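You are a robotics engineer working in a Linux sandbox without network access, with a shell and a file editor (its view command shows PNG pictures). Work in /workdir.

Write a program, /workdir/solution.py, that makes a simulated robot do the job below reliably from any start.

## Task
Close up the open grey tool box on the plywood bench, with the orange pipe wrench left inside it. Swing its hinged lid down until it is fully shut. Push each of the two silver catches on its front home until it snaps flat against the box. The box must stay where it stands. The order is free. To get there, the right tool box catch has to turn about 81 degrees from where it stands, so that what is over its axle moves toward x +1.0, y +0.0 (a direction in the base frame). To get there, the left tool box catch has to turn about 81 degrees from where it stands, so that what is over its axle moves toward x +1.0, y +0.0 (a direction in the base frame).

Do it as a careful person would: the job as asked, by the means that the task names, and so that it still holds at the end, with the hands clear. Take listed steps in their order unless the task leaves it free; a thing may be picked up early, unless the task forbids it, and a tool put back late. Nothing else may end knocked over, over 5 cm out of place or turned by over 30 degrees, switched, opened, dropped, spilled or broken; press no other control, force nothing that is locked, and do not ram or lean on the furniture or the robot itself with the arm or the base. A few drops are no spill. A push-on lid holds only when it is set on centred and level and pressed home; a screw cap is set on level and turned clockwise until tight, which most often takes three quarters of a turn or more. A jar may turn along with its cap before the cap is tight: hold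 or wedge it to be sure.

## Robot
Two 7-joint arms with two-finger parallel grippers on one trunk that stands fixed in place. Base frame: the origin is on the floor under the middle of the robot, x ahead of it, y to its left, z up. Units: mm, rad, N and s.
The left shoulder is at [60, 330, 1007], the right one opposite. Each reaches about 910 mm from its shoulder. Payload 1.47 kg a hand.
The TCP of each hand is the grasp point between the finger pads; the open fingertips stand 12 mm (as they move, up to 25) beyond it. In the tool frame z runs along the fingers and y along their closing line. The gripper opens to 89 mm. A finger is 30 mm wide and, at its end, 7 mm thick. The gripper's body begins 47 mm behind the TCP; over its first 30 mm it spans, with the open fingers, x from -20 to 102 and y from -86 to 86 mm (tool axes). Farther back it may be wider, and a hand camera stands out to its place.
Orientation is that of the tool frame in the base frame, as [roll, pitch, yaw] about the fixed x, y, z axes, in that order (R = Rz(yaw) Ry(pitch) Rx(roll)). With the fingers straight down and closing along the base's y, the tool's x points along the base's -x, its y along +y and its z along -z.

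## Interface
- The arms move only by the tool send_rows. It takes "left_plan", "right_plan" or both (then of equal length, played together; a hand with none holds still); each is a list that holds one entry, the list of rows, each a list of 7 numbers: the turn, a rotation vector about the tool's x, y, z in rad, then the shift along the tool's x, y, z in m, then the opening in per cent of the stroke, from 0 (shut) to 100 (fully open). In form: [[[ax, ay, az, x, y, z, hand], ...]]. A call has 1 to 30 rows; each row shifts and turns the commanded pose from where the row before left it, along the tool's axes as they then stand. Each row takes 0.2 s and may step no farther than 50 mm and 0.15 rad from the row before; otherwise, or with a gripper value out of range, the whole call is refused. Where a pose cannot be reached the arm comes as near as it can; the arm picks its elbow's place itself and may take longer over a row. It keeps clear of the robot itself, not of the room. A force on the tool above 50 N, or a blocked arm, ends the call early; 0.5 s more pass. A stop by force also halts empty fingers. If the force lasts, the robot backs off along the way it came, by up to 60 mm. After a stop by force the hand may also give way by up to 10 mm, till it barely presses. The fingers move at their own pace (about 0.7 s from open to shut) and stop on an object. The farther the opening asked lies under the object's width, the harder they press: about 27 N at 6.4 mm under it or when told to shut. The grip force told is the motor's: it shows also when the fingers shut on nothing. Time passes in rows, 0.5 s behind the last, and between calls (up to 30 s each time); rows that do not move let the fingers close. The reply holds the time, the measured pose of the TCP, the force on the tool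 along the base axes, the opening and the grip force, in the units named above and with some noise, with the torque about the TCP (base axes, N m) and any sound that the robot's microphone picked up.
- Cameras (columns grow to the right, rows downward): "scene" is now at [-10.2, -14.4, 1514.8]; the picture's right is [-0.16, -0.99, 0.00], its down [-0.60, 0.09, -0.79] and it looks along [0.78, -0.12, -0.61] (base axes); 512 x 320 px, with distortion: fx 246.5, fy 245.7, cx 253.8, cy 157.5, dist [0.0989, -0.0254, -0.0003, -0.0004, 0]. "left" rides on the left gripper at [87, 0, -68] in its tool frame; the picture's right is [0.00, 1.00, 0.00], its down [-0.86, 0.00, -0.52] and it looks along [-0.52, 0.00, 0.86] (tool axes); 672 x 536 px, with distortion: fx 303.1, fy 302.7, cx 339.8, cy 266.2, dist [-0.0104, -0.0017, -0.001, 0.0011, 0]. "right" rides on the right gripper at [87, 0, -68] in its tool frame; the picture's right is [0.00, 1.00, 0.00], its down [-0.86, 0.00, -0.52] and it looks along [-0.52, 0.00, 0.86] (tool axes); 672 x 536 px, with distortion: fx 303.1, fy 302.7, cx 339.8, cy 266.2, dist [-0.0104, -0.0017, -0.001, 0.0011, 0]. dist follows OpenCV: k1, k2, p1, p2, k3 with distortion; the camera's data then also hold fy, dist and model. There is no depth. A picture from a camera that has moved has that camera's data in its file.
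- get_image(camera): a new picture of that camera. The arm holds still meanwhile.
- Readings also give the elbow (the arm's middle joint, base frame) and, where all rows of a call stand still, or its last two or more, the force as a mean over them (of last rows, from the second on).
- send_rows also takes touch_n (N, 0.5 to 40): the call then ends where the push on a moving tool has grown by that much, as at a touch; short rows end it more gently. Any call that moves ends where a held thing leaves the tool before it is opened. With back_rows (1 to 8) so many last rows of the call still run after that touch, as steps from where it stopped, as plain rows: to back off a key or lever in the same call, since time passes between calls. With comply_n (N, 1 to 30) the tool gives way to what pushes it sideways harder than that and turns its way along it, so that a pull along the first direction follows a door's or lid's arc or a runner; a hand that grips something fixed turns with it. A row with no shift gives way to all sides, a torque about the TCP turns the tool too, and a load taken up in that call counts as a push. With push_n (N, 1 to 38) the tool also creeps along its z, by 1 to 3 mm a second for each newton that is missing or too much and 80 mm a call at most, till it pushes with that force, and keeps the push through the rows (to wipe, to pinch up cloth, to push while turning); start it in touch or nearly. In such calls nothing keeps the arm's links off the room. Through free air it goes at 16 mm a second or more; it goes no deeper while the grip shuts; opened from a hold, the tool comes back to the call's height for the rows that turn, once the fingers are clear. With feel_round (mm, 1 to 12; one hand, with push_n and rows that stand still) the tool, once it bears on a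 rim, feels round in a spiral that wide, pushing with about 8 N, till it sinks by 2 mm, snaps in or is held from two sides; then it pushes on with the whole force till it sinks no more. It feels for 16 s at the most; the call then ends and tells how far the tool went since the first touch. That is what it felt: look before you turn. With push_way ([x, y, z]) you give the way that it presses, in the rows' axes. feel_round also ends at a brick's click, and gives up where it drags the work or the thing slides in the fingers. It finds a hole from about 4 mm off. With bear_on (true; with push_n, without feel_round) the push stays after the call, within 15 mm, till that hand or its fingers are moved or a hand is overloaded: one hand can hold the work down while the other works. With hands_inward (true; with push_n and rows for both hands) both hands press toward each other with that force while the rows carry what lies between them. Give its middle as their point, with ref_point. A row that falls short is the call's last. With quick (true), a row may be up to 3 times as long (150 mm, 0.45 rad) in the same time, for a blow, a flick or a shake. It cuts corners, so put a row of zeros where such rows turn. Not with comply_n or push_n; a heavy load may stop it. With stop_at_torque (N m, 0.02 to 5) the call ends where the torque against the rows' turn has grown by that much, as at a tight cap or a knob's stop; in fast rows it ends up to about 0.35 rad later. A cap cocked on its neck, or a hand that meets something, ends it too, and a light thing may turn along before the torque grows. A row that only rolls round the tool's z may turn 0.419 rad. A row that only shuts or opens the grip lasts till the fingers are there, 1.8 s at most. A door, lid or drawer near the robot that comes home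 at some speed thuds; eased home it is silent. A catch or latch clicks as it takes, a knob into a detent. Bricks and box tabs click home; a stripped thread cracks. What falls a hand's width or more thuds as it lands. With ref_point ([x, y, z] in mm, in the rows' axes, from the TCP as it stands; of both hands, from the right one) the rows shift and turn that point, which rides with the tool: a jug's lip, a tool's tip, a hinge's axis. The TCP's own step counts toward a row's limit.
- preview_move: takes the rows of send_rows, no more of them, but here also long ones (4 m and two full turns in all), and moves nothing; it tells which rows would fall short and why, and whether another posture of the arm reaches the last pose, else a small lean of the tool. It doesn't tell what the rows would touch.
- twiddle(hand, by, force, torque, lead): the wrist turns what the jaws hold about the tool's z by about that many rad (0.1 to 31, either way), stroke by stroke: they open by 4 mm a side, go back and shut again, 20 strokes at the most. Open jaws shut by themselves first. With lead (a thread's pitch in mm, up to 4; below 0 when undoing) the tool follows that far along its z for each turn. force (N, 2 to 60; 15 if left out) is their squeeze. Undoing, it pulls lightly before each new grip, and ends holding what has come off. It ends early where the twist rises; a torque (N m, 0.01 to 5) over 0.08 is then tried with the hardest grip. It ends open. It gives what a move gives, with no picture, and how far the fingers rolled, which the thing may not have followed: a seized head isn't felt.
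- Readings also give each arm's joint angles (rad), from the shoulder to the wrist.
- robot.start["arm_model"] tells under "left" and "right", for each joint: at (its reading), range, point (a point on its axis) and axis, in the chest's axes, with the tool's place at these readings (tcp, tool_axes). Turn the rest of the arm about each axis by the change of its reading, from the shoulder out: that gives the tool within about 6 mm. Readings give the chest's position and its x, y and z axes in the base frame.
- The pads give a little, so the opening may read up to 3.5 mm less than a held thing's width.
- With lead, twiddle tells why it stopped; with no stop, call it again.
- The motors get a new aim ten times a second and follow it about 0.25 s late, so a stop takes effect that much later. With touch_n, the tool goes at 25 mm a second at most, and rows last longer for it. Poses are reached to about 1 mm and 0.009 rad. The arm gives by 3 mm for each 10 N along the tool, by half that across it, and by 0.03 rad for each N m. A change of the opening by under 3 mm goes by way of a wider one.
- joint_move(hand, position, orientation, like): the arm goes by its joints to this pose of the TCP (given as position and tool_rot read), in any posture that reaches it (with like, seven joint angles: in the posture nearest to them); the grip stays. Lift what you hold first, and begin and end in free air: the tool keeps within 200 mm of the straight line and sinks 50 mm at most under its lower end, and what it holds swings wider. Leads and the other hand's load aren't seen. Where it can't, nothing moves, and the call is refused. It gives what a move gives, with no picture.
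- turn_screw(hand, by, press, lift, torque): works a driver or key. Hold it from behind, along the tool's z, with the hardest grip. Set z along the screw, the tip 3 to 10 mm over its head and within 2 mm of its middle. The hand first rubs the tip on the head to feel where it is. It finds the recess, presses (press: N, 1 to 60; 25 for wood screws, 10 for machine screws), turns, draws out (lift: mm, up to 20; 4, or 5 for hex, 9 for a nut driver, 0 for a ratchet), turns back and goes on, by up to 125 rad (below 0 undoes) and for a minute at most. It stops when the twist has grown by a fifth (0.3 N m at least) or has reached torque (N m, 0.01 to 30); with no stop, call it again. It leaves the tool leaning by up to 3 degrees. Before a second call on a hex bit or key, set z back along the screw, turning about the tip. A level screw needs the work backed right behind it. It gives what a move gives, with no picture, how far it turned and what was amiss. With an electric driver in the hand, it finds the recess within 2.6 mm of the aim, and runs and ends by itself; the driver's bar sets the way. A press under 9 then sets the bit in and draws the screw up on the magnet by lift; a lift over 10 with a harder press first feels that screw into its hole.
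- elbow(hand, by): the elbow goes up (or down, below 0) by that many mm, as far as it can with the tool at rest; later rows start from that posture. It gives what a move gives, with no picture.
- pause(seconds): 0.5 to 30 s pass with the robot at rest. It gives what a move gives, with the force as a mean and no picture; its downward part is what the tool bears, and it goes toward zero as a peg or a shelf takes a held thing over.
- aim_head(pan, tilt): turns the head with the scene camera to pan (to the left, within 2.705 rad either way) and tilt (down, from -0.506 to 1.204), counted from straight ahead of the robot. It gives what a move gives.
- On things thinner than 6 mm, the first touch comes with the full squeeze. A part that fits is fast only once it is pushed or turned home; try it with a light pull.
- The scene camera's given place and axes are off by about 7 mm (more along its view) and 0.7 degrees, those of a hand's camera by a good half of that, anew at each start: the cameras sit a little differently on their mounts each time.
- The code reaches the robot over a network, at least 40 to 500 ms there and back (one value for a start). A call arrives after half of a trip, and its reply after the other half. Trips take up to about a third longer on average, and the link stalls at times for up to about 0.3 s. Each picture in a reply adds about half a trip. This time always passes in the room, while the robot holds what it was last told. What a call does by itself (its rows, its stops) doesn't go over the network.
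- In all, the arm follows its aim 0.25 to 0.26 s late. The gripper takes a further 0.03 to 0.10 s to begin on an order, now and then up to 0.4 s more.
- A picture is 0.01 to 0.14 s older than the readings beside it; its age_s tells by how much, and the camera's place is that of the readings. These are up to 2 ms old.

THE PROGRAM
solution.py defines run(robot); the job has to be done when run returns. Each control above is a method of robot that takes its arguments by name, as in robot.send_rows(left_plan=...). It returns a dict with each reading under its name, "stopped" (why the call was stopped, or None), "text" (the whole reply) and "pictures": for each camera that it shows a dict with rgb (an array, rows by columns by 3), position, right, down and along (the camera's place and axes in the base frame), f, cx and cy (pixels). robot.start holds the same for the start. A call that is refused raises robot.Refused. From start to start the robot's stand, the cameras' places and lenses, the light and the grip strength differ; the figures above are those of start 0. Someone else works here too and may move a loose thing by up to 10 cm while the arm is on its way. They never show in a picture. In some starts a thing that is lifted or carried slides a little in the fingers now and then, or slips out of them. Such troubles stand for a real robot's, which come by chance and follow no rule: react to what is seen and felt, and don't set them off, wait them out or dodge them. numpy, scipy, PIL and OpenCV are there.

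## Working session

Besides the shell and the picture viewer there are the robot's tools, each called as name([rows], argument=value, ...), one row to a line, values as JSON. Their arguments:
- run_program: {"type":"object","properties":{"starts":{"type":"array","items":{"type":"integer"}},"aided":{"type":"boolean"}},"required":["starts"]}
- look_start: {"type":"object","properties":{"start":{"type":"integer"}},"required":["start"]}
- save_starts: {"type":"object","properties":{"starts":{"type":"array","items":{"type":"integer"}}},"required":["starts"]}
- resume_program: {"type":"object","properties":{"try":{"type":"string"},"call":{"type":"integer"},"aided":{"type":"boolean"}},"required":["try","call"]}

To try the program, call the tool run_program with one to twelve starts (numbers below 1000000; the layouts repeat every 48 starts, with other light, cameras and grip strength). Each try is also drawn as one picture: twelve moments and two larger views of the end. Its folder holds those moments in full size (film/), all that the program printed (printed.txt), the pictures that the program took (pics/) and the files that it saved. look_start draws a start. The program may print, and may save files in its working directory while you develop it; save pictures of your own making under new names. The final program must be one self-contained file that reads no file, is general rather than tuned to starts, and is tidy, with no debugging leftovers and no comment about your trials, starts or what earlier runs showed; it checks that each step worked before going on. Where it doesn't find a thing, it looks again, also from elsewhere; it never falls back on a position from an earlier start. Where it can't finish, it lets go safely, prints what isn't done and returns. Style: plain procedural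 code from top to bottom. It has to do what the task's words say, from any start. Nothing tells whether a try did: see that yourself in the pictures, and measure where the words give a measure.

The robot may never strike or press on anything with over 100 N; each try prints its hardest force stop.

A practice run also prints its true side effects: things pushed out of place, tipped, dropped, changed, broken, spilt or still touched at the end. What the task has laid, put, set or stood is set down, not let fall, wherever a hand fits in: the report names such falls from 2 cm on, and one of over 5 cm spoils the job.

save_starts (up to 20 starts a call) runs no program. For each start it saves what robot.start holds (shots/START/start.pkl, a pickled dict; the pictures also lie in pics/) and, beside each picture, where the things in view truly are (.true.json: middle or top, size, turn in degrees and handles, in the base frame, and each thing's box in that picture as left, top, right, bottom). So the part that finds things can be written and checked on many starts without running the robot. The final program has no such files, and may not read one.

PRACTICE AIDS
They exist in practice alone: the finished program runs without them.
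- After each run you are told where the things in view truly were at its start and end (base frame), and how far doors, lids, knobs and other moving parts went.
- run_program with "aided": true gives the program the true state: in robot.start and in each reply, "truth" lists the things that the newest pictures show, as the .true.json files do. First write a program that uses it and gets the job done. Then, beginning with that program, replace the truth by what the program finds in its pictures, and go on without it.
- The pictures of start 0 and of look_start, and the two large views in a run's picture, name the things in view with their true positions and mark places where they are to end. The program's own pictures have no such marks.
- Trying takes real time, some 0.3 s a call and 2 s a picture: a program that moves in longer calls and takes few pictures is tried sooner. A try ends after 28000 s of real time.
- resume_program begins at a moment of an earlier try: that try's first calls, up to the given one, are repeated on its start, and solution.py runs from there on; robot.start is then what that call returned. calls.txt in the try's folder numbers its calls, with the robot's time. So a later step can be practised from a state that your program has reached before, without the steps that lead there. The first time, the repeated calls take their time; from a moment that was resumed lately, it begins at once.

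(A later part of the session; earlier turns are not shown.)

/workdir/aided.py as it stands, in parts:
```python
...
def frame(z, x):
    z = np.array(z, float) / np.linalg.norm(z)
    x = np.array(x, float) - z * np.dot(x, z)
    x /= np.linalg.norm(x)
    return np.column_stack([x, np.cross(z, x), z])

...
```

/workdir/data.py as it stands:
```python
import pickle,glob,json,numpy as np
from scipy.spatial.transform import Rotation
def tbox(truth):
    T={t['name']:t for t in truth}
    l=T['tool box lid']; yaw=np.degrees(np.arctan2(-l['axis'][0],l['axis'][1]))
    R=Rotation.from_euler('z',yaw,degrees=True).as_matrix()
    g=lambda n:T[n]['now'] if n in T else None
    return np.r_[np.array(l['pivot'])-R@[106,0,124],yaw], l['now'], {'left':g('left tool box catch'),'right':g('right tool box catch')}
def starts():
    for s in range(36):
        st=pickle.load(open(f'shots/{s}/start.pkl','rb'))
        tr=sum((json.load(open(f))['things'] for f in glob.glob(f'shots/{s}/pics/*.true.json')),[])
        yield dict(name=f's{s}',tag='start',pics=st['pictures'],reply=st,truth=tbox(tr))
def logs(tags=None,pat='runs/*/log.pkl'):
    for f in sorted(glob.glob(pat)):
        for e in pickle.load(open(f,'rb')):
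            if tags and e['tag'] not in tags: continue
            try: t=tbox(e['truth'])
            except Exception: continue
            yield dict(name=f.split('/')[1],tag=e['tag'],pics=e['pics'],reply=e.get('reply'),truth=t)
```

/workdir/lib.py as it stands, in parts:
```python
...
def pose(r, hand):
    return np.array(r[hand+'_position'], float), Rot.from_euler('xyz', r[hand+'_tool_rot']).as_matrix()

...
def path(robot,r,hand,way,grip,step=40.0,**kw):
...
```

```bash
cd /workdir && python - <<'EOF'
import pickle
log=pickle.load(open('runs/012_start8/log.pkl','rb'))
r=log[-1]['reply']; print({k:(v if k!='text' else '') for k,v in r.items() if 'joint' not in k})
print([k for k in log[0]['reply']])
EOF
grep -rh "heard" runs/00[5-9]*/printed.txt | sort | uniq -c | sort -rn | head -5 | cut -c1-200
cat > final.py <<'EOF'
"""Closes up the tool box.

The box is found by fitting its outline to the pictures. Its lid is taken by the two ends between
both hands and eased down, then each catch is pushed home with the shut fingers of the nearer hand.
After every step the robot looks again and goes on from what it sees.

Lengths are in mm, angles in degrees, forces in N. A box's place is [x, y, z, yaw]: the middle of
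its foot in the base frame. In the box's own frame x points from the catches to the hinge.
"""
import cv2
import numpy as np
from scipy.ndimage import map_coordinates
from scipy.optimize import least_squares
from scipy.spatial.transform import Rotation

SIDE = {"right": -1, "left": 1}
OPEN, SHUT = 100.0, 0.0

# The tool box, in its own frame. A section is (height, half width, half length, corner radius).
BODY_SECTIONS = [(0, 97, 193, 13), (123, 102.4, 198.8, 13)]
LID_SECTIONS = [(124, 102.2, 198.6, 13), (164, 102.2, 198.6, 17), (174, 99.5, 196, 14), (181.5, 92, 188.5, 7)]
HALF_LENGTH = 198.6
HINGE = np.array([106.0, 0.0, 124.0])
LID_STOP = 105.0
CATCH_AXLE = {hand: np.array([-107.5, 112.0 * side, 92.0]) for hand, side in SIDE.items()}
LID_SHUT = 2.5       # a lid or a catch that is seen within these angles is home
CATCH_FLAT = 4.5

# How far each camera may sit from its given place (mm) and axes (degrees).
MOUNT_PLAY = {"right": (1.0, 0.25), "left": (1.0, 0.25), "scene": (6.0, 0.6)}
LEAST_SUPPORT = 0.45  # share of the outline that must lie on an edge in the pictures
PINCH_FORCE = 8.0

readings = {}


# ---------------------------------------------------------------- geometry

def turn(axis, degrees):
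    return Rotation.from_euler(axis, degrees, degrees=True).as_matrix()


def tool_axes(z, x):
    """The orientation with its z along z and its x as near to x as can be."""
    z = np.array(z, float) / np.linalg.norm(z)
    x = np.array(x, float) - z * np.dot(x, z)
    x /= np.linalg.norm(x)
    return np.column_stack([x, np.cross(z, x), z])


def in_base(box, points):
    """Points of the box's frame in the base frame, for one place of the box or for many."""
    x, y, z, yaw = np.asarray(box, float).T[..., None]
    px, py, pz = np.atleast_2d(points).T
    cos, sin = np.cos(np.radians(yaw)), np.sin(np.radians(yaw))
    return np.stack([x + cos * px - sin * py, y + sin * px + cos * py, z + pz], axis=-1)


def lattice(*axes):
    return np.stack(np.meshgrid(*axes), axis=-1).reshape(-1, len(axes)).astype(float)


def solid(sections):
    """The corner points of a solid with rounded rectangular sections."""
    bend = np.radians(np.linspace(0, 90, 5))
    return np.array([[sx * (width - radius + radius * np.cos(a)), sy * (length - radius + radius * np.sin(a)), z]
                     for z, width, length, radius in sections for a in bend for sx in (1, -1) for sy in (1, -1)])


def search(score, middle, *stages):
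    """The best scoring point on grids that close in on it. A stage is (half widths, steps)."""
    for widths, steps in stages:
        points = middle + lattice(*(np.arange(-w, w + s / 2, s) for w, s in zip(widths, steps)))
        scores = np.concatenate([score(points[i:i + 2000]) for i in range(0, len(points), 2000)])
        middle = points[np.argmax(scores)]
    return middle


DOWN = tool_axes([0, 0, -1], [-1, 0, 0])
BODY = solid(BODY_SECTIONS)
LID = solid(LID_SECTIONS)
SHUT_BOX = np.vstack([BODY, LID])


# ---------------------------------------------------------------- pictures

def project(view, points):
    offset = points - view["position"]
    depth = np.maximum(offset @ view["along"], 1.0)
    x, y = (np.clip(offset @ view[axis] / depth, -1.6, 1.6) for axis in ("right", "down"))
    k1, k2, p1, p2, k3 = view["dist"]
    r2 = x * x + y * y
    gain = 1 + r2 * (k1 + r2 * (k2 + r2 * k3))
    u = view["f"] * (x * gain + 2 * p1 * x * y + p2 * (r2 + 2 * x * x)) + view["cx"]
    v = view["fy"] * (y * gain + p1 * (r2 + 2 * y * y) + 2 * p2 * x * y) + view["cy"]
    return np.stack([u, v], axis=-1) - 0.5


def sample(image, pixels):
    return map_coordinates(image, [pixels[..., 1], pixels[..., 0]], order=1, mode="nearest")


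def tones(picture):
    """One image for each thing that has to be told from its surroundings."""
    red, green, blue = cv2.split(cv2.GaussianBlur(picture["rgb"].astype(np.float32), (0, 0), 0.7))
    return {"light": (red + green + blue) / 3 + 30,
            "wood": np.maximum(red + green - 1.5 * blue, 0) + 25,
            "silver": np.log((2 * blue + 20) / (red + green + 20)),
            "orange": ((red > 1.3 * green + 10) & (red > 1.6 * blue)).astype(np.float32)}


def outline(view, box, corners, spacing=7.0):
    """Points on the outline of a convex part, with their pixels and outward normals in the picture."""
    flat = project({**view, "dist": np.zeros(5)}, in_base(box, corners)).astype(np.float32)
    hull = corners[cv2.convexHull(flat, returnPoints=False)[:, 0]]
    loop = np.vstack([hull, hull[:1]])
    way = np.r_[0, np.cumsum(np.linalg.norm(np.diff(loop, axis=0), axis=1))]
    marks = np.arange(0, way[-1], spacing)
    points, ahead = (np.column_stack([np.interp(marks + d, way, c) for c in loop.T]) for d in (0, 0.5))
    pixels = project(view, in_base(box, points))
    along = project(view, in_base(box, ahead)) - pixels
    return points, pixels, along[:, ::-1] * [1, -1] / (np.linalg.norm(along, axis=1, keepdims=True) + 1e-9)


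def contrast(image, pixels, normals):
    """How much lighter the image is just outside an outline than just inside, from -1 to 1."""
    return np.tanh(2 * np.log(sample(image, pixels + 1.5 * normals) / sample(image, pixels - 1.5 * normals)))


def trued_by_fingers(view, hand):
    """Corrects a hand camera's place by where the open fingertips appear in its picture."""
    position, axes = tool_pose(hand)
    tip = np.vstack([lattice([-13.6, 13.6], [44.4, 51.2], [10.5]), lattice([-15, 15], [44.4, 51.2], [9.1, -5.5]),
                     [[-15, 44.4, -23.5]]])
    fingers = [outline(view, np.zeros(4), position + (tip * [1, side, 1]) @ axes.T, 2.0) for side in (1, -1)]
    points, _, normals = (np.vstack(part) for part in zip(*fingers))
    shift = search(lambda shifts: contrast(view["light"], project(view, points - shifts[:, None]), normals).mean(1),
                   np.zeros(3), ([14] * 3, [1.4] * 3), ([2] * 3, [0.5] * 3), ([0.5] * 3, [0.25] * 3))
    return {**view, "position": view["position"] + shift}


def take_view(robot, camera):
    picture = robot.get_image(camera=camera)["pictures"][camera]
    view = {**picture, **tones(picture)}
    return trued_by_fingers(view, camera) if camera in SIDE else view


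# ---------------------------------------------------------------- finding the box

def rough_place(views, shape):
    """Where within reach a grey thing of this shape has plywood before it and at both its ends."""
    top = shape[:, 2].max() - 8
    row, ends = np.linspace(-170, 170, 7), [-80, -40, 0, 40]
    borders = [(lattice([-100], row, [30]), lattice([-118], row, [0]))]
    borders += [(lattice(ends, [182 * side], [top]), lattice(ends, [218 * side], [top])) for side in (1, -1)]
    images = [(view, cv2.GaussianBlur(np.log(view["wood"]), (0, 0), 3)) for view in views.values()]

    def score(boxes):
        steps = [sum(sample(image, project(view, in_base(boxes, outside))).mean(1)
                     - sample(image, project(view, in_base(boxes, inside))).mean(1) for view, image in images)
                 for inside, outside in borders]
        return np.min(steps, axis=0) + np.mean(steps, axis=0)

    return search(score, np.array([625.0, 0, 775, 0]), ([275, 400, 210, 20], [25, 25, 35, 10]),
                  ([40, 24, 40, 9], [8, 8, 10, 3]))


def nearest_edges(view, box, shape, reach):
    """Pairs each outline point with the step from grey to plywood that lies within reach pixels of it."""
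    points, pixels, normals = outline(view, box, shape)
    offsets = np.arange(-reach, reach + 0.1, 0.25)
    inner, outer = (sample(view["wood"], pixels[:, None] + normals[:, None] * (offsets[:, None] + d)) for d in (-1.2, 1.2))
    strength = np.log(outer / inner) if reach > 4 else outer - inner
    best = np.argmax(strength * np.exp(-0.2 * (offsets / reach) ** 2), axis=1)
    clear = (outer / inner)[np.arange(len(best)), best] > 1.22
    support = np.mean(clear & (np.abs(offsets[best]) < 1.1))
    return points[clear], (pixels + normals * offsets[best, None])[clear], normals[clear], support


def fit_box(views, box, shape):
    """Fits the box's place, and the play of the cameras, to the edges in the pictures.

    Returns the place, the corrected views and the share of the outline that lies on an edge."""
    def corrected(state):
        result = {}
        for (camera, view), error in zip(views.items(), state[4:].reshape(-1, 6)):
            shift, tilt = MOUNT_PLAY[camera]
            spin = Rotation.from_rotvec(np.radians(tilt * error[3:])).as_matrix()
            result[camera] = {**view, "position": view["position"] + shift * error[:3],
                              **{axis: spin @ view[axis] for axis in ("right", "down", "along")}}
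        return result

    def misfit(state, edges, reach):
        gaps = np.concatenate([np.sum((project(view, in_base(state[:4], points)) - seen) * normals, axis=1)
                               for view, (points, seen, normals, _) in zip(corrected(state).values(), edges)])
        return np.r_[0.4 * np.sign(gaps) * np.sqrt(np.log1p((4 * gaps / reach) ** 2)), state[4:]]

    state = np.r_[box, np.zeros(6 * len(views))]
    for reach in (14, 9, 5, 3, 2):
        edges = [nearest_edges(view, state[:4], shape, reach) for view in corrected(state).values()]
        state = least_squares(misfit, state, args=(edges, reach), max_nfev=8).x
    return state[:4], corrected(state), np.mean([found[3] for found in edges])


def lid_angle(views, box):
    def fit(angle):
        lid = HINGE + (LID - HINGE) @ turn("y", angle).T
        return sum(np.abs(contrast(view["wood"], *outline(view, box, lid)[1:])).mean() for view in views.values())

    angle = max(np.arange(0, LID_STOP + 1), key=fit)
    return LID_STOP if angle > 90 else angle  # past upright the lid lies back on its stop


def catch_angle(views, box, hand):
    """The angle at which the silver thumb tab at the end of a catch stands out best."""
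    row = np.linspace(-8, 8, 5)
    tab = lattice([-7, -10], row, [60])
    around = np.vstack([lattice([-15, -17], row, [60]), lattice([-7, -10], [-16, 16], [60])])

    def silver(points, angle):
        places = in_base(box, CATCH_AXLE[hand] + points @ turn("y", -angle).T)
        return sum(sample(views[camera]["silver"], project(views[camera], places)).mean() for camera in SIDE)

    return max(np.arange(0.0, 111), key=lambda angle: silver(tab, angle) - silver(around, angle))


def holds_wrench(views, box):
    floor = in_base(box, lattice(np.arange(-80, 81, 5), np.arange(-175, 176, 5), [35]))
    return max(sample(view["orange"], project(view, floor)).mean() for view in views.values()) > 0.03


def look(robot):
    """What the three cameras show of the box from where they are, or None if they don't show it."""
    views = {camera: take_view(robot, camera) for camera in MOUNT_PLAY}
    best = None
    for shape in (BODY, SHUT_BOX):
        box, fitted, support = fit_box(views, rough_place(views, shape), shape)
        lid = lid_angle(fitted, box)
        agrees = (lid < 15) == (shape is SHUT_BOX)
        if agrees and support > (best["support"] if best else LEAST_SUPPORT):
            best = {"box": box, "views": fitted, "shape": shape, "support": support, "lid": lid,
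                    "catches": {hand: catch_angle(fitted, box, hand) for hand in SIDE},
                    "wrench": holds_wrench(fitted, box)}
    return best


def still_there(robot, sight, camera):
    """Whether a camera that has not moved since this sight still shows the box in the same place."""
    view = {**sight["views"][camera], **tones(robot.get_image(camera=camera)["pictures"][camera])}
    box, _, support = fit_box({camera: view}, sight["box"], sight["shape"])
    moved = np.linalg.norm(in_base(box, BODY) - in_base(sight["box"], BODY), axis=1).max()
    return support > LEAST_SUPPORT and moved < 8


# ---------------------------------------------------------------- moving

def tool_pose(hand):
    return (np.array(readings[hand + "_position"], float),
            Rotation.from_euler("xyz", readings[hand + "_tool_rot"]).as_matrix())
EOF
cat > tf1.py <<'EOF'
import sys,time,importlib
from data import *
import final as F
from multiprocessing import Pool
class Rb:
    def __init__(s,p): s.p=p
    def get_image(s,camera): return {'pictures':{camera:s.p[camera]}}
def one(e):
    F.readings.update(e['reply']); rb=Rb(e['pics']); t=time.process_time()
    views={c:F.take_view(rb,c) for c in F.MOUNT_PLAY}; b,la,ca=e['truth']; o=[]
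    for shape in ((F.BODY,F.SHUT_BOX) if la>50 else (F.SHUT_BOX,F.BODY)):
        r=F.rough_place(views,shape); box,fv,sup=F.fit_box(views,r,shape)
        o.append((r-b,box-b,sup,F.lid_angle(fv,box),[F.catch_angle(fv,box,h)-ca[h] for h in F.SIDE],F.holds_wrench(fv,box)))
    return e['name'],e['tag'],la,o,time.process_time()-t
if __name__=='__main__':
    S=list(starts())+[e for e in logs(['start','open','shut','end']) if e['reply'] and 'left_position' in e['reply']]
    R=Pool().map(one,S); pickle.dump(R,open('tf1.pkl','wb'))
    for tag in ('start','open','shut','end'):
        X=[r for r in R if r[1]==tag]; g=lambda k,i: np.array([r[3][k][i] for r in X])
        print(tag,len(X),'time',round(np.mean([r[4] for r in X]),1))
        print('  rough max',abs(g(0,0)).max(0).round(0),'fit mean',g(0,1).mean(0).round(1),'max',abs(g(0,1)).max(0).round(1),'support',g(0,2).min().round(2),g(0,2).max().round(2),'lid',set(g(0,3).tolist()),'catch',g(0,4).min().round(1),g(0,4).max().round(1),'wrench',g(0,5).mean())
        print('  wrong: support',g(1,2).min().round(2),g(1,2).max().round(2),'margin',(g(0,2)-g(1,2)).min().round(2),'lid',sorted(set(g(1,3).tolist())))
EOF
nproc; export OMP_NUM_THREADS=1 OPENBLAS_NUM_THREADS=1; time python tf1.py
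```

```text
{'stopped': None, 'text': '', 'time': 132.9, 'left_position': [429.7, 144.7, 1159.6], 'left_tool_rot': [-3.135, -0.003, 3.138], 'left_ft_force': [-0.2, -0.5, 0.7], 'left_torque': [-0.02, 0.04, -0.04], 'left_opening': 88.9, 'left_grasp_force': 0.1, 'left_elbow': [63.3, 333.6, 1302.6], 'right_position': [428.3, -124.5, 1159.3], 'right_tool_rot': [3.138, 0.005, 3.138], 'right_ft_force': [0.1, -0.7, -0.4], 'right_torque': [0.02, 0.01, 0.0], 'right_opening': 89.0, 'right_grasp_force': 0.1, 'right_elbow': [75.1, -335.7, 1301.2], 'chest position': [-0.1, -0.1, 1006.9], 'chest axes': [[1.0, 0.0, 0.0], [0.0, 1.0, 0.0], [0.0, 0.0, 1.0]], 'head pan, tilt': [0.016, 0.764]}
['stopped', 'text', 'time', 'left_position', 'left_tool_rot', 'left_ft_force', 'left_torque', 'left_opening', 'left_grasp_force', 'left_joint angles', 'left_elbow', 'right_position', 'right_tool_rot', 'right_ft_force', 'right_torque', 'right_opening', 'right_grasp_force', 'right_joint angles', 'right_elbow', 'chest position', 'chest axes', 'head pan, tilt', 'arm_model']
      1 69.5 r [511. -47. 908.] [511.9, -46.8, 908.7] F [-0.6, 0.6, -0.3] op 0.2 [('tool ', -0.0), ('right', 0.1), ('left ', 74.2), ('tool ', [653.0, 68.0, 821.0])] ['heard: click']
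      1 34.7 r [ 583. -149.  936.] [585.0, -152.1, 935.2] F [0.5, -0.5, 0.0] op 88.6 [('tool ', -0.0), ('right', 73.8), ('left ', 73.8), ('tool ', [652.0, 69.0, 821.0])] ['heard: thud']
2
start 48 time 6.7
  rough max [133.  10.  15.   6.] fit mean [ 3.7  0.7 -1.4 -0. ] max [131.1   3.3   3.9   0.4] support 0.29 0.85 lid {105.0, 85.0, 86.0, 87.0, 88.0, 89.0, 56.0} catch -28.7 -0.7 wrench 0.9791666666666666
  wrong: support 0.43 0.62 margin -0.27 lid [0.0, 1.0]
open 14 time 6.1
  rough max [133.  10.  15.   6.] fit mean [63.6  0.9 -0.1  0.2] max [129.2   3.4   2.6   1.7] support 0.26 0.79 lid {56.0, 105.0, 18.0} catch -71.7 -1.7 wrench 0.5
  wrong: support 0.37 0.56 margin -0.29 lid [0.0]
shut 14 time 6.1
  rough max [17. 10. 10. 10.] fit mean [ 0.6  0.3 -0.  -0. ] max [2.1 1.  0.8 0.2] support 0.67 0.81 lid {0.0} catch -15.0 -1.0 wrench 0.0
  wrong: support 0.22 0.57 margin 0.12 lid [35.0, 38.0, 39.0, 40.0, 41.0, 42.0, 52.0]
end 14 time 5.9
  rough max [ 9. 10. 10.  3.] fit mean [ 0.5  0.2 -0.2 -0. ] max [2.2 0.8 1.2 0.2] support 0.68 0.85 lid {0.0} catch -0.1 1.0 wrench 0.0
  wrong: support 0.38 0.57 margin 0.16 lid [34.0, 37.0, 38.0, 39.0, 40.0, 42.0, 52.0]
real	5m8.483s
user	9m34.506s
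sys	0m1.625s
```

```bash
cd /workdir && python - <<'EOF'
s=open('final.py').read()
s=s.replace('''    row, ends = np.linspace(-170, 170, 7), [-80, -40, 0, 40]
    borders = [(lattice([-100], row, [30]), lattice([-118], row, [0]))]
''','''    row, ends = np.linspace(-160, 160, 5), [-80, -20, 40]
    borders = [(lattice([-100], row, [30]), lattice([-118], row, [0])),
               (lattice([-100], row, [70]), lattice([-165], row, [0]))]
''')
s=s.replace('''([275, 400, 210, 20], [25, 25, 35, 10])''','''([275, 400, 200, 24], [25, 25, 40, 12])''')
s=s.replace("return LID_STOP if angle > 90 else angle  # past upright the lid lies back on its stop","return LID_STOP if angle > LID_BALANCE else angle")
s=s.replace("LID_STOP = 105.0\n","LID_BALANCE, LID_STOP = 77.0, 105.0  # past its balance the lid lies back on its stop\n")
open('final.py','w').write(s)
EOF
export OMP_NUM_THREADS=1 OPENBLAS_NUM_THREADS=1; time python tf1.py
```

```text
start 48 time 7.0
  rough max [ 9. 10. 15.  6.] fit mean [ 1.1  0.7 -1.4 -0.1] max [4.2 3.3 4.  0.4] support 0.68 0.85 lid {105.0} catch -15.7 -0.7 wrench 1.0
  wrong: support 0.45 0.62 margin 0.12 lid [0.0, 1.0]
open 14 time 8.2
  rough max [16. 10.  5.  3.] fit mean [ 0.9  0.3 -0.4 -0.1] max [2.7 1.9 1.9 0.2] support 0.69 0.81 lid {105.0} catch -71.7 -1.7 wrench 1.0
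  wrong: support 0.37 0.58 margin 0.17 lid [0.0]
shut 14 time 7.7
  rough max [17. 10. 15. 10.] fit mean [ 0.6  0.3 -0.  -0. ] max [2.1 1.  0.8 0.2] support 0.67 0.81 lid {0.0} catch -15.0 0.0 wrench 0.0
  wrong: support 0.36 0.57 margin 0.12 lid [31.0, 38.0, 39.0, 40.0, 41.0, 42.0]
end 14 time 7.7
  rough max [17.  6.  5.  3.] fit mean [ 0.5  0.2 -0.2 -0. ] max [2.2 0.8 1.2 0.2] support 0.68 0.85 lid {0.0} catch -0.1 1.0 wrench 0.0
  wrong: support 0.39 0.57 margin 0.16 lid [0.0, 34.0, 37.0, 38.0, 39.0, 40.0, 42.0, 54.0]
real	6m1.555s
user	11m5.901s
sys	0m1.359s
```

```bash
cd /workdir && python - <<'EOF'
s=open('final.py').read()
a=s.index('def look(robot):'); b=s.index('def still_there(')
s=s[:a]+'''def look(robot):
    """What the three cameras show of the box from where they are, or None if they don't show it."""
    readings.update(robot.pause(seconds=0.5))
    views = {camera: take_view(robot, camera) for camera in MOUNT_PLAY}
    fits = [(*fit_box(views, rough_place(views, shape), shape), shape) for shape in (BODY, SHUT_BOX)]
    box, views, support, shape = max(fits, key=lambda fit: fit[2])
    lid = lid_angle(views, box)
    # An open box must show its lid up and the wrench inside, a shut one neither.
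    if support < LEAST_SUPPORT or not (shape is BODY) == (lid > 15) == shows_wrench(views, box):
        return None
    return {"box": box, "views": views, "shape": shape, "lid": lid,
            "catches": {hand: catch_angle(views, box, hand) for hand in SIDE}}


'''+s[b:]
s=s.replace('def holds_wrench','def shows_wrench')
s=s.replace('''LEAST_SUPPORT = 0.45  # share of the outline that must lie on an edge in the pictures
PINCH_FORCE = 8.0

readings = {}
''','''LEAST_SUPPORT = 0.45  # share of the outline that must lie on an edge in the pictures
# Points in front of the robot to look at, one after the other, while the box is not seen.
SEARCH_SPOTS = [(550, 0, 900), (550, 180, 900), (550, -180, 900), (700, 0, 900), (450, 0, 900)]
PINCH_FORCE = 8.0
MOST_TRIES = 4

readings = {}  # the robot's latest readings
sounds = []    # what the microphone has picked up
''')
s+='''

def row_count(start, end, step):
    angle = Rotation.from_matrix(start[1].T @ end[1]).magnitude()
    return int(max(1, np.ceil(np.linalg.norm(end[0] - start[0]) / step), np.ceil(angle / 0.12)))


def rows_between(start, end, opening, count):
    spin = Rotation.from_matrix(start[1].T @ end[1]).as_rotvec() / count
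    shift = (end[0] - start[0]) / count / 1000
    return [np.r_[spin, shift @ start[1] @ Rotation.from_rotvec(spin * i).as_matrix(), opening].tolist()
            for i in range(count)]


def move(robot, path, opening, step=40.0, slack=10.0, **options):
    """Takes one hand or both through a list of {hand: (position, axes)}. Tells whether they got there."""
    at = {hand: tool_pose(hand) for hand in path[0]}
    plans = {hand: [] for hand in at}
    for goal in path:
        count = max(row_count(at[hand], goal[hand], step) for hand in at)
        for hand in at:
            plans[hand] += rows_between(at[hand], goal[hand], opening, count)
        at = goal
    for first in range(0, max(map(len, plans.values())), 30):
        reply = robot.send_rows(**{hand + "_plan": [rows[first:first + 30]] for hand, rows in plans.items()}, **options)
        readings.update(reply)
        sounds.append(str(reply.get("heard")))
        if reply["stopped"]:
            return False
    return all(np.linalg.norm(tool_pose(hand)[0] - at[hand][0]) < slack for hand in at)


def shifted(poses, shift):
    return {hand: (position + shift, axes) for hand, (position, axes) in poses.items()}


def lookout(spot):
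    """Where the hands stand clear of a box at this spot while their cameras see its top and front."""
    return {hand: (np.array(spot[:3], float) + [-170, 135 * side, 400], DOWN) for hand, side in SIDE.items()}


def survey(robot):
    """Finds the box, from elsewhere if need be, and returns the sight of it from its lookout."""
    spots = list(SEARCH_SPOTS)
    for _ in range(2 * len(SEARCH_SPOTS)):
        sight = look(robot)
        if not sight and not spots:
            break
        spot = sight["box"][:3] if sight else np.array(spots.pop(0), float)
        if sight and all(np.linalg.norm(tool_pose(hand)[0] - pose[0]) < 40 for hand, pose in lookout(spot).items()):
            return sight
        x, y, z = spot + [0, 0, 120] - robot.start["pictures"]["scene"]["position"]
        readings.update(robot.aim_head(pan=float(np.arctan2(y, x)), tilt=float(np.arctan2(-z, np.hypot(x, y)))))
        move(robot, [lookout(spot)], OPEN)
    return None


# ---------------------------------------------------------------- the lid

def beside_lid(box, angle, gap):
    """Both hands with their shut fingertips this far from the two ends of the lid, near its front."""
    poses = {}
    for hand, side in SIDE.items():
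        axes = turn("z", box[3]) @ tool_axes([0.55, -0.76 * side, -0.34], [0, 0, 1])
        fingertip = in_base(box, HINGE + turn("y", angle) @ [-160, side * (HALF_LENGTH + gap), 24])[0]
        poses[hand] = (fingertip - axes @ [13.5, 5.5 * side, 23.5], axes)
    return poses


def pinch_lid(robot, box, angle):
    """Closes in on the lid from both ends. Tells whether both hands bear on it where its ends should be."""
    if not move(robot, [beside_lid(box, angle, 8)], SHUT, step=10, touch_n=3):
        return False
    move(robot, [{hand: tool_pose(hand) for hand in SIDE}] * 8, SHUT, push_n=PINCH_FORCE, hands_inward=True)
    return all(np.linalg.norm(tool_pose(hand)[0] - position) < 9
               and SIDE[hand] * readings[hand + "_ft_force"][1] > PINCH_FORCE / 2
               for hand, (position, _) in beside_lid(box, angle, 0).items())


def swing_lid(robot, box, start, end, step):
    """Carries the pinched lid along its arc, by step degrees a row."""
    held = {hand: tool_pose(hand) for hand in SIDE}
    angles = np.linspace(start, end, int(np.ceil(abs(end - start) / step)) + 1)
    way = [beside_lid(box, angle, 0)["left"][0] for angle in angles]
    return move(robot, [shifted(held, point - way[0]) for point in way[1:] or way], SHUT, slack=20,
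                push_n=PINCH_FORCE, hands_inward=True)


def lower_lid(robot, box, angle):
    """Lowers the pinched lid until the box takes its weight and pushes back. Returns the angle it is left at."""
    near = min(angle, 8.0)
    if not swing_lid(robot, box, angle, near, 3.3):
        reached = min(np.arange(angle + 1),
                      key=lambda a: np.linalg.norm(beside_lid(box, a, 0)["left"][0] - tool_pose("left")[0]))
        print("The lid is held up on its way down; laying it back.")
        swing_lid(robot, box, reached, angle, 3.3)
        return angle
    for start, end in ((near, -1.0), (-1.0, -2.5), (-2.5, -4.0)):
        if not swing_lid(robot, box, start, end, 0.35) or sum(readings[hand + "_ft_force"][2] for hand in SIDE) > 3:
            break
    return 0.0


def close_lid(robot, sight):
    box, angle = sight["box"], sight["lid"]

    def way_in(angle):
        ready = beside_lid(box, angle, 110)
        return [shifted(ready, [-150 * np.sin(np.radians(angle)), 0, 110]), ready]

    if not (move(robot, way_in(angle), SHUT) and still_there(robot, sight, "scene")):
        print("The box is not where the hands expected it; looking again.")
    elif not pinch_lid(robot, box, angle):
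        print("The hands did not get hold of the lid; looking again.")
    else:
        angle = lower_lid(robot, box, angle)
    move(robot, [{hand: (tool_pose(hand)[0] + [0, 20 * side, 0], tool_pose(hand)[1]) for hand, side in SIDE.items()}],
         SHUT, step=5)
    move(robot, way_in(angle)[::-1], SHUT)


# ---------------------------------------------------------------- the catches

def at_catch(box, hand, point):
    """The hand leaning back, with the edge of its shut fingertips at this point from its catch's axle."""
    axes = turn("z", box[3] + 15 * SIDE[hand]) @ turn("y", -33) @ DOWN
    return {hand: (in_base(box, CATCH_AXLE[hand] + point)[0] - axes @ [-15, 0, 23], axes)}


def push_catch(robot, box, hand):
    """Lifts the catch from below and presses it in. Tells whether it clicked or was felt to lie flat."""
    if not move(robot, [at_catch(box, hand, [-90, 0, 40]), at_catch(box, hand, [-85, 0, -20])], SHUT, step=10, touch_n=3):
        return False
    sounds.clear()
    arc = [at_catch(box, hand, turn("y", -angle) @ [0, 0, 48]) for angle in (115, 95, 80, 65, 50, 38, 28)]
    if not move(robot, arc, SHUT, step=8, touch_n=4):
        return False
    for _ in range(10):
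        if any("click" in sound for sound in sounds):
            return True
        if not move(robot, [shifted({hand: tool_pose(hand)}, turn("z", box[3]) @ [2.5, 0, 0])], SHUT, step=1.3, touch_n=2):
            return True
    return False


def close_catch(robot, sight, hand):
    box = sight["box"]
    other = "left" if hand == "right" else "right"
    above = at_catch(box, hand, [-90, 0, 130])
    home = False
    if move(robot, [above], SHUT) and still_there(robot, sight, other):
        home = push_catch(robot, box, hand)
        clear = above[hand][0] * [1, 1, 0] + tool_pose(hand)[0] * [0, 0, 1]
        move(robot, [{hand: (clear, above[hand][1])}, above], SHUT, step=20)
    if not home:
        print(f"The {hand} catch was not pushed home; looking again.")
    return home


# ---------------------------------------------------------------- the job

def close_up(robot):
    """Does the next thing that the pictures call for until all is shut. Returns what is not done."""
    tries = {"lid": 0, "right": 0, "left": 0}
    pushed_home = {hand: False for hand in SIDE}
    while True:
        sight = survey(robot)
        if sight is None:
            return "the tool box, with the wrench in it, is not to be seen, so it is not known to be closed up"
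        catches = [hand for hand in SIDE if not pushed_home[hand] or sight["catches"][hand] > CATCH_FLAT]
        steps = ["lid"] if sight["lid"] > LID_SHUT else catches
        if not steps:
            return None
        step = min(steps, key=tries.get)
        if tries[step] == MOST_TRIES:
            return "the lid is not shut and latched" if step == "lid" else f"catch not flat: {', '.join(catches)}"
        tries[step] += 1
        if step == "lid":
            close_lid(robot, sight)
        else:
            pushed_home[step] = close_catch(robot, sight, step)
        move(robot, [lookout(sight["box"])], OPEN)


def run(robot):
    readings.update(robot.start)
    try:
        undone = close_up(robot)
    except robot.Refused as refusal:
        undone = f"the box is not closed up, as the robot refused a call ({refusal})"
    print(f"Not done: {undone}." if undone else "Done: the lid is shut on the wrench and both catches lie flat.")
'''
open('final.py','w').write(s)
EOF
cat > mkdev.py <<'EOF'
import sys
s=open('final.py').read()
s+='''

# ---- dev wrapper
import pickle
LOG=[]
_move,_look,_still,_run,_fit=move,look,still_there,run,fit_box
TR={}; SUP=[]
def fit_box(*a):
    r=_fit(*a); SUP.append(round(float(r[2]),2)); return r
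def move(robot,path,opening,**k):
    ok=_move(robot,path,opening,**k)
    T={t['name']:t for t in readings.get('truth',[])}
    LOG.append('%5.1f %s %s '%(readings['time'],ok,k)+' '.join('%s %s F%s'%(h[0],(tool_pose(h)[0]-path[-1][h][0]).round(1),readings[h+'_ft_force']) for h in path[0])+' %s %s %s'%([t.get('now',t['centre']) for n,t in T.items() if 'box' in n],sounds[-1],readings['stopped']))
    if not ok and k.get('push_n') is None or 'thud' in sounds[-1]: print(LOG[-1])
    return ok
def look(robot):
    SUP.clear(); s=_look(robot)
    LOG.append('look %s '%SUP+(str((s['box'].round(1),s['lid'],s['catches'])) if s else 'None'))
    if not s: print(LOG[-1])
    return s
def still_there(robot,sight,camera):
    SUP.clear(); r=_still(robot,sight,camera); LOG.append('still %s %s %s'%(camera,r,SUP)); return r
'''+(open(sys.argv[1]).read() if len(sys.argv)>1 else '')+'''
def run(robot):
    try: _run(robot)
    finally: open('log.txt','w').write('\\n'.join(LOG))
'''
open('solution.py','w').write(s)
EOF
python mkdev.py && python -c "import solution" && cat > tf2.py <<'EOF'
from data import *
import final as F
from tf1 import Rb
from multiprocessing import Pool
def one(name):
    L=list(logs(None,f'runs/{name}/log.pkl')); out=[]; sight=None
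    for e in L:
        if e['tag'] in('open','shut') and e['reply'] and 'left_position' in e['reply']:
            F.readings.update(e['reply']); views={c:F.take_view(Rb(e['pics']),c) for c in F.MOUNT_PLAY}
            shape=F.BODY if e['tag']=='open' else F.SHUT_BOX
            box,views,_=F.fit_box(views,e['truth'][0],shape); sight=dict(box=box,views=views,shape=shape)
        cam={'ready':'scene','over_right':'left'}.get(e['tag'])
        if cam and sight:
            view={**sight['views'][cam],**F.tones(e['pics'][cam])}
            b,_,sup=F.fit_box({cam:view},sight['box'],sight['shape'])
            mv=np.linalg.norm(F.in_base(b,F.BODY)-F.in_base(sight['box'],F.BODY),axis=1).max()
            det=[F.still_there(Rb(e['pics']),{**sight,'box':sight['box']+d},cam) for d in np.array([[12,0,0,0],[0,-12,0,0],[-40,20,0,0],[0,90,0,0],[90,0,0,0],[0,0,0,4]])]
            out.append((name,cam,round(sup,2),round(mv,1),sum(det)))
    return out
if __name__=='__main__':
    for o in Pool().map(one,[f.split('/')[1] for f in sorted(glob.glob('runs/01[12]*/log.pkl'))]): print(o)
EOF
export OMP_NUM_THREADS=1 OPENBLAS_NUM_THREADS=1; python tf2.py | sed 's/np.float64//g; s/np.int64//g'
```

```text
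[('011_start100', 'scene', (0.83), (4.9), (0)), ('011_start100', 'left', (0.65), (0.5), (0))]
[('011_start101', 'scene', (0.92), (6.9), (1)), ('011_start101', 'left', (0.71), (0.2), (0))]
[('011_start102', 'scene', (0.89), (5.0), (0)), ('011_start102', 'left', (0.65), (1.0), (0))]
[('011_start103', 'scene', (0.85), (2.5), (0)), ('011_start103', 'left', (0.71), (0.5), (0))]
[('011_start104', 'scene', (0.86), (4.2), (0)), ('011_start104', 'left', (0.78), (2.5), (0))]
[('011_start105', 'scene', (0.89), (3.8), (0)), ('011_start105', 'left', (0.74), (1.0), (0))]
[('012_start11', 'scene', (0.84), (4.3), (0)), ('012_start11', 'left', (0.64), (4.3), (0))]
[('012_start19', 'scene', (0.83), (2.7), (0)), ('012_start19', 'left', (0.73), (3.0), (0))]
[('012_start22', 'scene', (0.91), (8.3), (1)), ('012_start22', 'left', (0.72), (4.5), (0))]
[('012_start30', 'scene', (0.91), (3.3), (0)), ('012_start30', 'left', (0.8), (2.1), (0))]
[('012_start5', 'scene', (0.96), (5.5), (0)), ('012_start5', 'left', (0.4), (3.4), (0))]
[('012_start8', 'scene', (0.95), (2.7), (0)), ('012_start8', 'left', (0.7), (2.5), (0))]
```

run_program(starts=[101,19], aided=true)

```text
start 101: the program ran to its end; ended at 158 s after 61 calls; force stops 0; side effects: none; picture: runs/013_start101/film.png
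truly, at the start (base frame, mm): tool box lid middle [824.0, 60.0, 979.0], turned to 105.0 degrees (shut 0.0, open 105.0); right tool box catch middle [513.0, -52.0, 858.0], turned to 72.7 degrees (shut 0.0, open 110.0); left tool box catch middle [513.0, 172.0, 858.0], turned to 72.7 degrees (shut 0.0, open 110.0)
truly, at the end (base frame, mm): tool box lid middle [647.0, 60.0, 926.0], turned to -0.0 degrees (shut 0.0, open 105.0); right tool box catch middle [539.0, -52.0, 882.0], turned to 0.1 degrees (shut 0.0, open 110.0); left tool box catch middle [539.0, 172.0, 882.0], turned to 0.0 degrees (shut 0.0, open 110.0); tool box middle [650.0, 60.0, 821.0], turned -90.0 degrees
truly, parts that move: tool box lid turns from 0 (shut) to 105 (open) degrees: 105 at the start, -0 to 105 on the way, -0 at the end; right tool box catch turns from 0 (shut) to 110 (open) degrees: 72.7 at the start, 0.1 to 73.1 on the way, 0.1 at the end; left tool box catch turns from 0 (shut) to 110 (open) degrees: 72.7 at the start, 0 to 73.1 on the way, 0 at the end; red supply valve lever turns from 0 (shut) to 90 (open) degrees: 0 at the start, 0 to 0 on the way, 0 at the end; ratchet square drive turns from 0 (shut) to 360 (open) degrees: -0 at the start, -0 to -0 on the way, -0 at the end; blue bleed cock turns from 0 (shut) to 90 (open) degrees: 0 at the start, 0 to 0 on the way, 0 at the end; pipe repair clamp sprung half turns from 0 (shut) to 60 (open) degrees: 16.4 at the start, 16.4 to 16.4 on the way, 16.4 at the end
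 83.0 False {'step': 8, 'touch_n': 4} r [-20.7   0.  -63.2] F[0.0, -0.3, -0.2] [-0.0, 67.7, 73.1, [650.0, 60.0, 821.0]] None stopped in row 8 (right hand): the force on the tool changed by as much as was asked; the commanded pose now lies on the row's line, as far along as the tool got
The right catch was not pushed home; looking again.
Done: the lid is shut on the wrench and both catches lie flat.

start 19: the program ran to its end; ended at 209 s after 80 calls; force stops 0; side effects: none; picture: runs/013_start19/film.png
truly, at the start (base frame, mm): tool box lid middle [724.0, 10.0, 979.0], turned to 105.0 degrees (shut 0.0, open 105.0); right tool box catch middle [413.0, -102.0, 858.0], turned to 72.7 degrees (shut 0.0, open 110.0); left tool box catch middle [413.0, 122.0, 858.0], turned to 72.7 degrees (shut 0.0, open 110.0)
truly, at the end (base frame, mm): tool box lid middle [547.0, 10.0, 926.0], turned to -0.0 degrees (shut 0.0, open 105.0); right tool box catch middle [440.0, -102.0, 882.0], turned to 0.1 degrees (shut 0.0, open 110.0); left tool box catch middle [440.0, 122.0, 882.0], turned to 0.0 degrees (shut 0.0, open 110.0); tool box middle [551.0, 10.0, 821.0], turned -90.0 degrees
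truly, parts that move: tool box lid turns from 0 (shut) to 105 (open) degrees: 105 at the start, -0 to 105 on the way, -0 at the end; right tool box catch turns from 0 (shut) to 110 (open) degrees: 72.7 at the start, 0.1 to 73.1 on the way, 0.1 at the end; left tool box catch turns from 0 (shut) to 110 (open) degrees: 72.7 at the start, 0 to 73.1 on the way, 0 at the end; red supply valve lever turns from 0 (shut) to 90 (open) degrees: 0 at the start, 0 to 0 on the way, 0 at the end; ratchet square drive turns from 0 (shut) to 360 (open) degrees: -0 at the start, -0 to -0 on the way, -0 at the end; blue bleed cock turns from 0 (shut) to 90 (open) degrees: 0 at the start, 0 to 0 on the way, 0 at the end; pipe repair clamp sprung half turns from 0 (shut) to 60 (open) degrees: 16.4 at the start, 16.4 to 16.4 on the way, 16.4 at the end
 80.8 False {'step': 8, 'touch_n': 4} r [-25.8   1.4 -62.2] F[0.3, -0.5, 0.3] [-0.0, 71.9, 73.1, [550.0, 10.0, 821.0]] None stopped in row 7 (right hand): the force on the tool changed by as much as was asked; the commanded pose now lies on the row's line, as far along as the tool got
The right catch was not pushed home; looking again.
105.7 False {'step': 8, 'touch_n': 4} l [-25.    0.2 -65.1] F[-0.1, 0.3, 0.1] [-0.0, 71.9, 69.3, [550.0, 10.0, 821.0]] None stopped in row 7 (left hand): the force on the tool changed by as much as was asked; the commanded pose now lies on the row's line, as far along as the tool got
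The left catch was not pushed home; looking again.
132.7 False {'step': 8, 'touch_n': 4} r [-22.8   1.2 -64.7] F[-0.9, 0.7, -0.5] [-0.0, 67.1, 69.3, [551.0, 10.0, 821.0]] None stopped in row 7 (right hand): the force on the tool changed by as much as was asked; the commanded pose now lies on the row's line, as far along as the tool got
The right catch was not pushed home; looking again.
Done: the lid is shut on the wrench and both catches lie flat.
```

```bash
cd /workdir && cut -c1-210 runs/013_start101/log.txt | sed 's/np.float64//g; s/array//g' | head -24; python - <<'EOF'
s=open('final.py').read()
s=s.replace('''    if not move(robot, [at_catch(box, hand, [-90, 0, 40]), at_catch(box, hand, [-85, 0, -20])], SHUT, step=10, touch_n=3):
        return False
    sounds.clear()
    arc = [at_catch(box, hand, turn("y", -angle) @ [0, 0, 48]) for angle in (115, 95, 80, 65, 50, 38, 28)]
    if not move(robot, arc, SHUT, step=8, touch_n=4):
        return False
''','''    sounds.clear()
    # The flank of the fingers follows the circle of the thumb tab, with their tips just past it.
    way_in = [[-90, 0, 40], [-80, 0, -27]]
    circle = [turn("y", -angle) @ [-10, 0, 60] + [7.5, 0, -11.5] for angle in (95, 80, 65, 50, 35, 20)]
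    if not move(robot, [at_catch(box, hand, point) for point in way_in + circle], SHUT, step=10, touch_n=4):
        return False
''')
s=s.replace('''def rough_place(views, shape):
    """Where within reach a grey thing of this shape has plywood before it and at both its ends."""''','''def rough_place(views, shape, middle, widths):
    """Where in this region a grey thing of this shape has plywood before it and at both its ends."""''')
s=s.replace('''    return search(score, np.array([625.0, 0, 775, 0]), ([275, 400, 200, 24], [25, 25, 40, 12]),
                  ([40, 24, 40, 9], [8, 8, 10, 3]))''','''    return search(score, middle, (widths, [25, 25, 40, 12]), (np.minimum(widths, [40, 24, 40, 9]), [8, 8, 10, 3]))''')
s=s.replace("rough_place(views, shape), shape), shape)","rough_place(views, shape, *REACH), shape), shape)")
s=s.replace('''# Points in front''','''REACH = ([625, 0, 775, 0], [275, 400, 200, 24])  # middle and half widths of the places that the arms can work at
# Points in front''')
a=s.index('    box, _, support = fit_box({camera: view}'); b=s.index('# ---------------------------------------------------------------- moving')
s=s[:a]+'''    start = rough_place({camera: view}, sight["shape"], sight["box"], [150, 150, 0, 24])
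    box, views, support = fit_box({camera: view}, start, sight["shape"])
    pixels = project(views[camera], in_base(box, BODY)) - project(view, in_base(sight["box"], BODY))
    moved = np.linalg.norm(pixels, axis=1).mean() * np.linalg.norm(box[:3] - view["position"]) / view["f"]
    return support > LEAST_SUPPORT / 2 and moved < 5


'''+s[b:]
open('final.py','w').write(s)
t=open('tf2.py').read()
t=t.replace("b,_,sup=F.fit_box({cam:view},sight['box'],sight['shape'])","b,vv,sup=F.fit_box({cam:view},F.rough_place({cam:view},sight['shape'],sight['box'],[150,150,0,24]),sight['shape'])")
t=t.replace("mv=np.linalg.norm(F.in_base(b,F.BODY)-F.in_base(sight['box'],F.BODY),axis=1).max()","mv=np.linalg.norm(F.project(vv[cam],F.in_base(b,F.BODY))-F.project(view,F.in_base(sight['box'],F.BODY)),axis=1).mean()*np.linalg.norm(b[:3]-view['position'])/view['f']")
open('tf2.py','w').write(t)
EOF
export OMP_NUM_THREADS=1 OPENBLAS_NUM_THREADS=1; python tf2.py | sed 's/np.float64//g; s/np.int64//g'; python mkdev.py
```

```text
look [0.83, 0.5] (([ 6.509e+02,  6.140e+01,  7.580e+02, -1.000e-01]), 105.0, {'right': (71.0), 'left': (70.0)})
 14.2 True {} r [0.3 0.8 1.2] F[-0.2, -0.1, -0.4] l [-0.1 -0.   0.3] F[-0.6, -0.8, 0.1] [105.0, 72.7, 72.7, [650.0, 60.0, 821.0]] None None
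look [0.77, 0.37] (([ 6.503e+02,  5.980e+01,  7.598e+02, -1.000e-01]), 105.0, {'right': (64.0), 'left': (57.0)})
 30.6 True {} r [-2.1 -1.1 -0.5] F[-0.6, -0.7, -0.4] l [ 0.3  0.3 -0.5] F[0.0, 0.2, -0.3] [105.0, 72.7, 72.7] None None
still scene True [0.94]
 36.7 True {'step': 10, 'touch_n': 3} r [ 1.8 -1.4 -1. ] F[-0.5, 0.7, -0.1] l [-0.6 -0.2  0.4] F[0.1, -0.1, 0.1] [105.0, 72.7, 72.7, [650.0, 60.0, 821.0]] None None
 39.0 False {'push_n': 8.0, 'hands_inward': True} r [ 0.5 11.8  0.4] F[-1.9, -6.4, 0.5] l [ -0.7 -10.   -0.1] F[-1.5, 7.0, -0.5] [105.0, 72.7, 72.7, [650.0, 60.0, 821.0]] None None
 45.8 True {'slack': 20, 'push_n': 8.0, 'hands_inward': True} r [-0.7  0.5  0.6] F[-2.2, -8.2, -0.2] l [-0.  -0.4 -0.6] F[-1.4, 7.1, -2.1] [6.8, 72.9, 72.9, [650.0, 60.0, 821.0]] None None
 51.8 True {'slack': 20, 'push_n': 8.0, 'hands_inward': True} r [ 1.7 -0.   5.8] F[-2.2, -8.0, 5.4] l [ 1.7 -0.2  5.7] F[-0.6, 8.5, 4.7] [-0.0, 73.0, 73.0, [650.0, 60.0, 821.0]] None None
 53.3 True {'step': 5} r [-1.8  7.9 -4.4] F[0.5, -0.3, -0.1] l [-0.3 -6.4 -3.6] F[-0.8, 0.2, 0.0] [-0.0, 73.1, 73.1, [650.0, 60.0, 821.0]] None None
 55.2 True {} r [ 0.2 -0.6 -0.6] F[0.7, 1.0, -0.6] l [-0.3  0.2 -1.2] F[1.0, 0.3, -0.4] [-0.0, 73.1, 73.1, [650.0, 60.0, 821.0]] None None
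 60.0 True {} r [-1.6 -1.4  2.3] F[0.3, -0.1, -0.5] l [-1.  -0.3  0.2] F[0.3, -0.9, 0.1] [-0.0, 73.1, 73.1, [650.0, 60.0, 821.0]] None None
look [0.57, 0.78] (([649.7,  60. , 759.4,  -0. ]), (0.0), {'right': (58.0), 'left': (58.0)})
 72.7 True {} r [1.5 1.3 0.4] F[1.0, -1.4, 0.7] [-0.0, 73.1, 73.1, [650.0, 60.0, 821.0]] None None
still left True [0.73]
 80.1 True {'step': 10, 'touch_n': 3} r [-1.2 -0.5 -0.6] F[0.6, -0.2, 0.4] [-0.0, 73.1, 73.1, [650.0, 60.0, 821.0]] None None
 83.0 False {'step': 8, 'touch_n': 4} r [-20.7   0.  -63.2] F[0.0, -0.3, -0.2] [-0.0, 67.7, 73.1, [650.0, 60.0, 821.0]] None stopped in row 8 (right hand): the force on the tool changed by as much as was asked;
 85.9 True {'step': 20} r [-0.2 -1.  -0.3] F[-0.6, 0.1, -0.8] [-0.0, 67.7, 73.1, [650.0, 60.0, 821.0]] None None
 88.0 True {} r [2.  0.6 1.3] F[-0.5, -0.3, 0.5] l [-0.2 -0.4 -0. ] F[0.9, -0.5, 0.6] [-0.0, 67.7, 73.1, [650.0, 60.0, 821.0]] None None
look [0.58, 0.77] (([ 6.496e+02,  6.040e+01,  7.595e+02, -1.000e-01]), (0.0), {'right': (64.0), 'left': (68.0)})
 98.2 True {} l [-0.3 -0.6  1.6] F[-0.3, 0.2, 0.6] [-0.0, 67.7, 73.1, [650.0, 60.0, 821.0]] None None
still right True [0.73]
105.7 True {'step': 10, 'touch_n': 3} l [ 0.2  1.5 -1. ] F[-0.3, 0.2, -0.5] [-0.0, 67.7, 73.1, [650.0, 60.0, 821.0]] None None
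111.0 True {'step': 8, 'touch_n': 4} l [-0.3  0.1 -0.3] F[-1.0, -1.3, 0.1] [-0.0, 67.8, 15.9, [650.0, 60.0, 821.0]] None None
[('011_start100', 'scene', (0.83), (1.3), (0)), ('011_start100', 'left', (0.65), (0.3), (0))]
[('011_start101', 'scene', (0.92), (1.4), (0)), ('011_start101', 'left', (0.71), (0.1), (0))]
[('011_start102', 'scene', (0.89), (1.0), (0)), ('011_start102', 'left', (0.65), (0.7), (0))]
[('011_start103', 'scene', (0.85), (1.1), (0)), ('011_start103', 'left', (0.71), (0.2), (0))]
[('011_start104', 'scene', (0.86), (2.2), (0)), ('011_start104', 'left', (0.78), (1.0), (0))]
[('011_start105', 'scene', (0.89), (1.7), (0)), ('011_start105', 'left', (0.74), (1.1), (0))]
[('012_start11', 'scene', (0.84), (1.2), (0)), ('012_start11', 'left', (0.64), (2.9), (0))]
[('012_start19', 'scene', (0.83), (0.3), (0)), ('012_start19', 'left', (0.73), (2.8), (0))]
[('012_start22', 'scene', (0.91), (2.2), (0)), ('012_start22', 'left', (0.1), (99.3), (0))]
[('012_start30', 'scene', (0.91), (0.8), (0)), ('012_start30', 'left', (0.8), (1.4), (0))]
[('012_start5', 'scene', (0.96), (1.3), (0)), ('012_start5', 'left', (0.39), (2.4), (0))]
[('012_start8', 'scene', (0.95), (0.4), (0)), ('012_start8', 'left', (0.7), (2.0), (0))]
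```

```bash
cd /workdir && python - <<'EOF'
from data import *
import cv2
ims=[]
for n in ('012_start22','012_start5'):
    for e in logs(['shut','over_right'],f'runs/{n}/log.pkl'): ims.append(e['pics']['left']['rgb'][60:420,:,::-1])
cv2.imwrite('m.png',np.vstack([np.hstack(ims[:2]),np.hstack(ims[2:])]))
EOF
```

```text
(no output)
```

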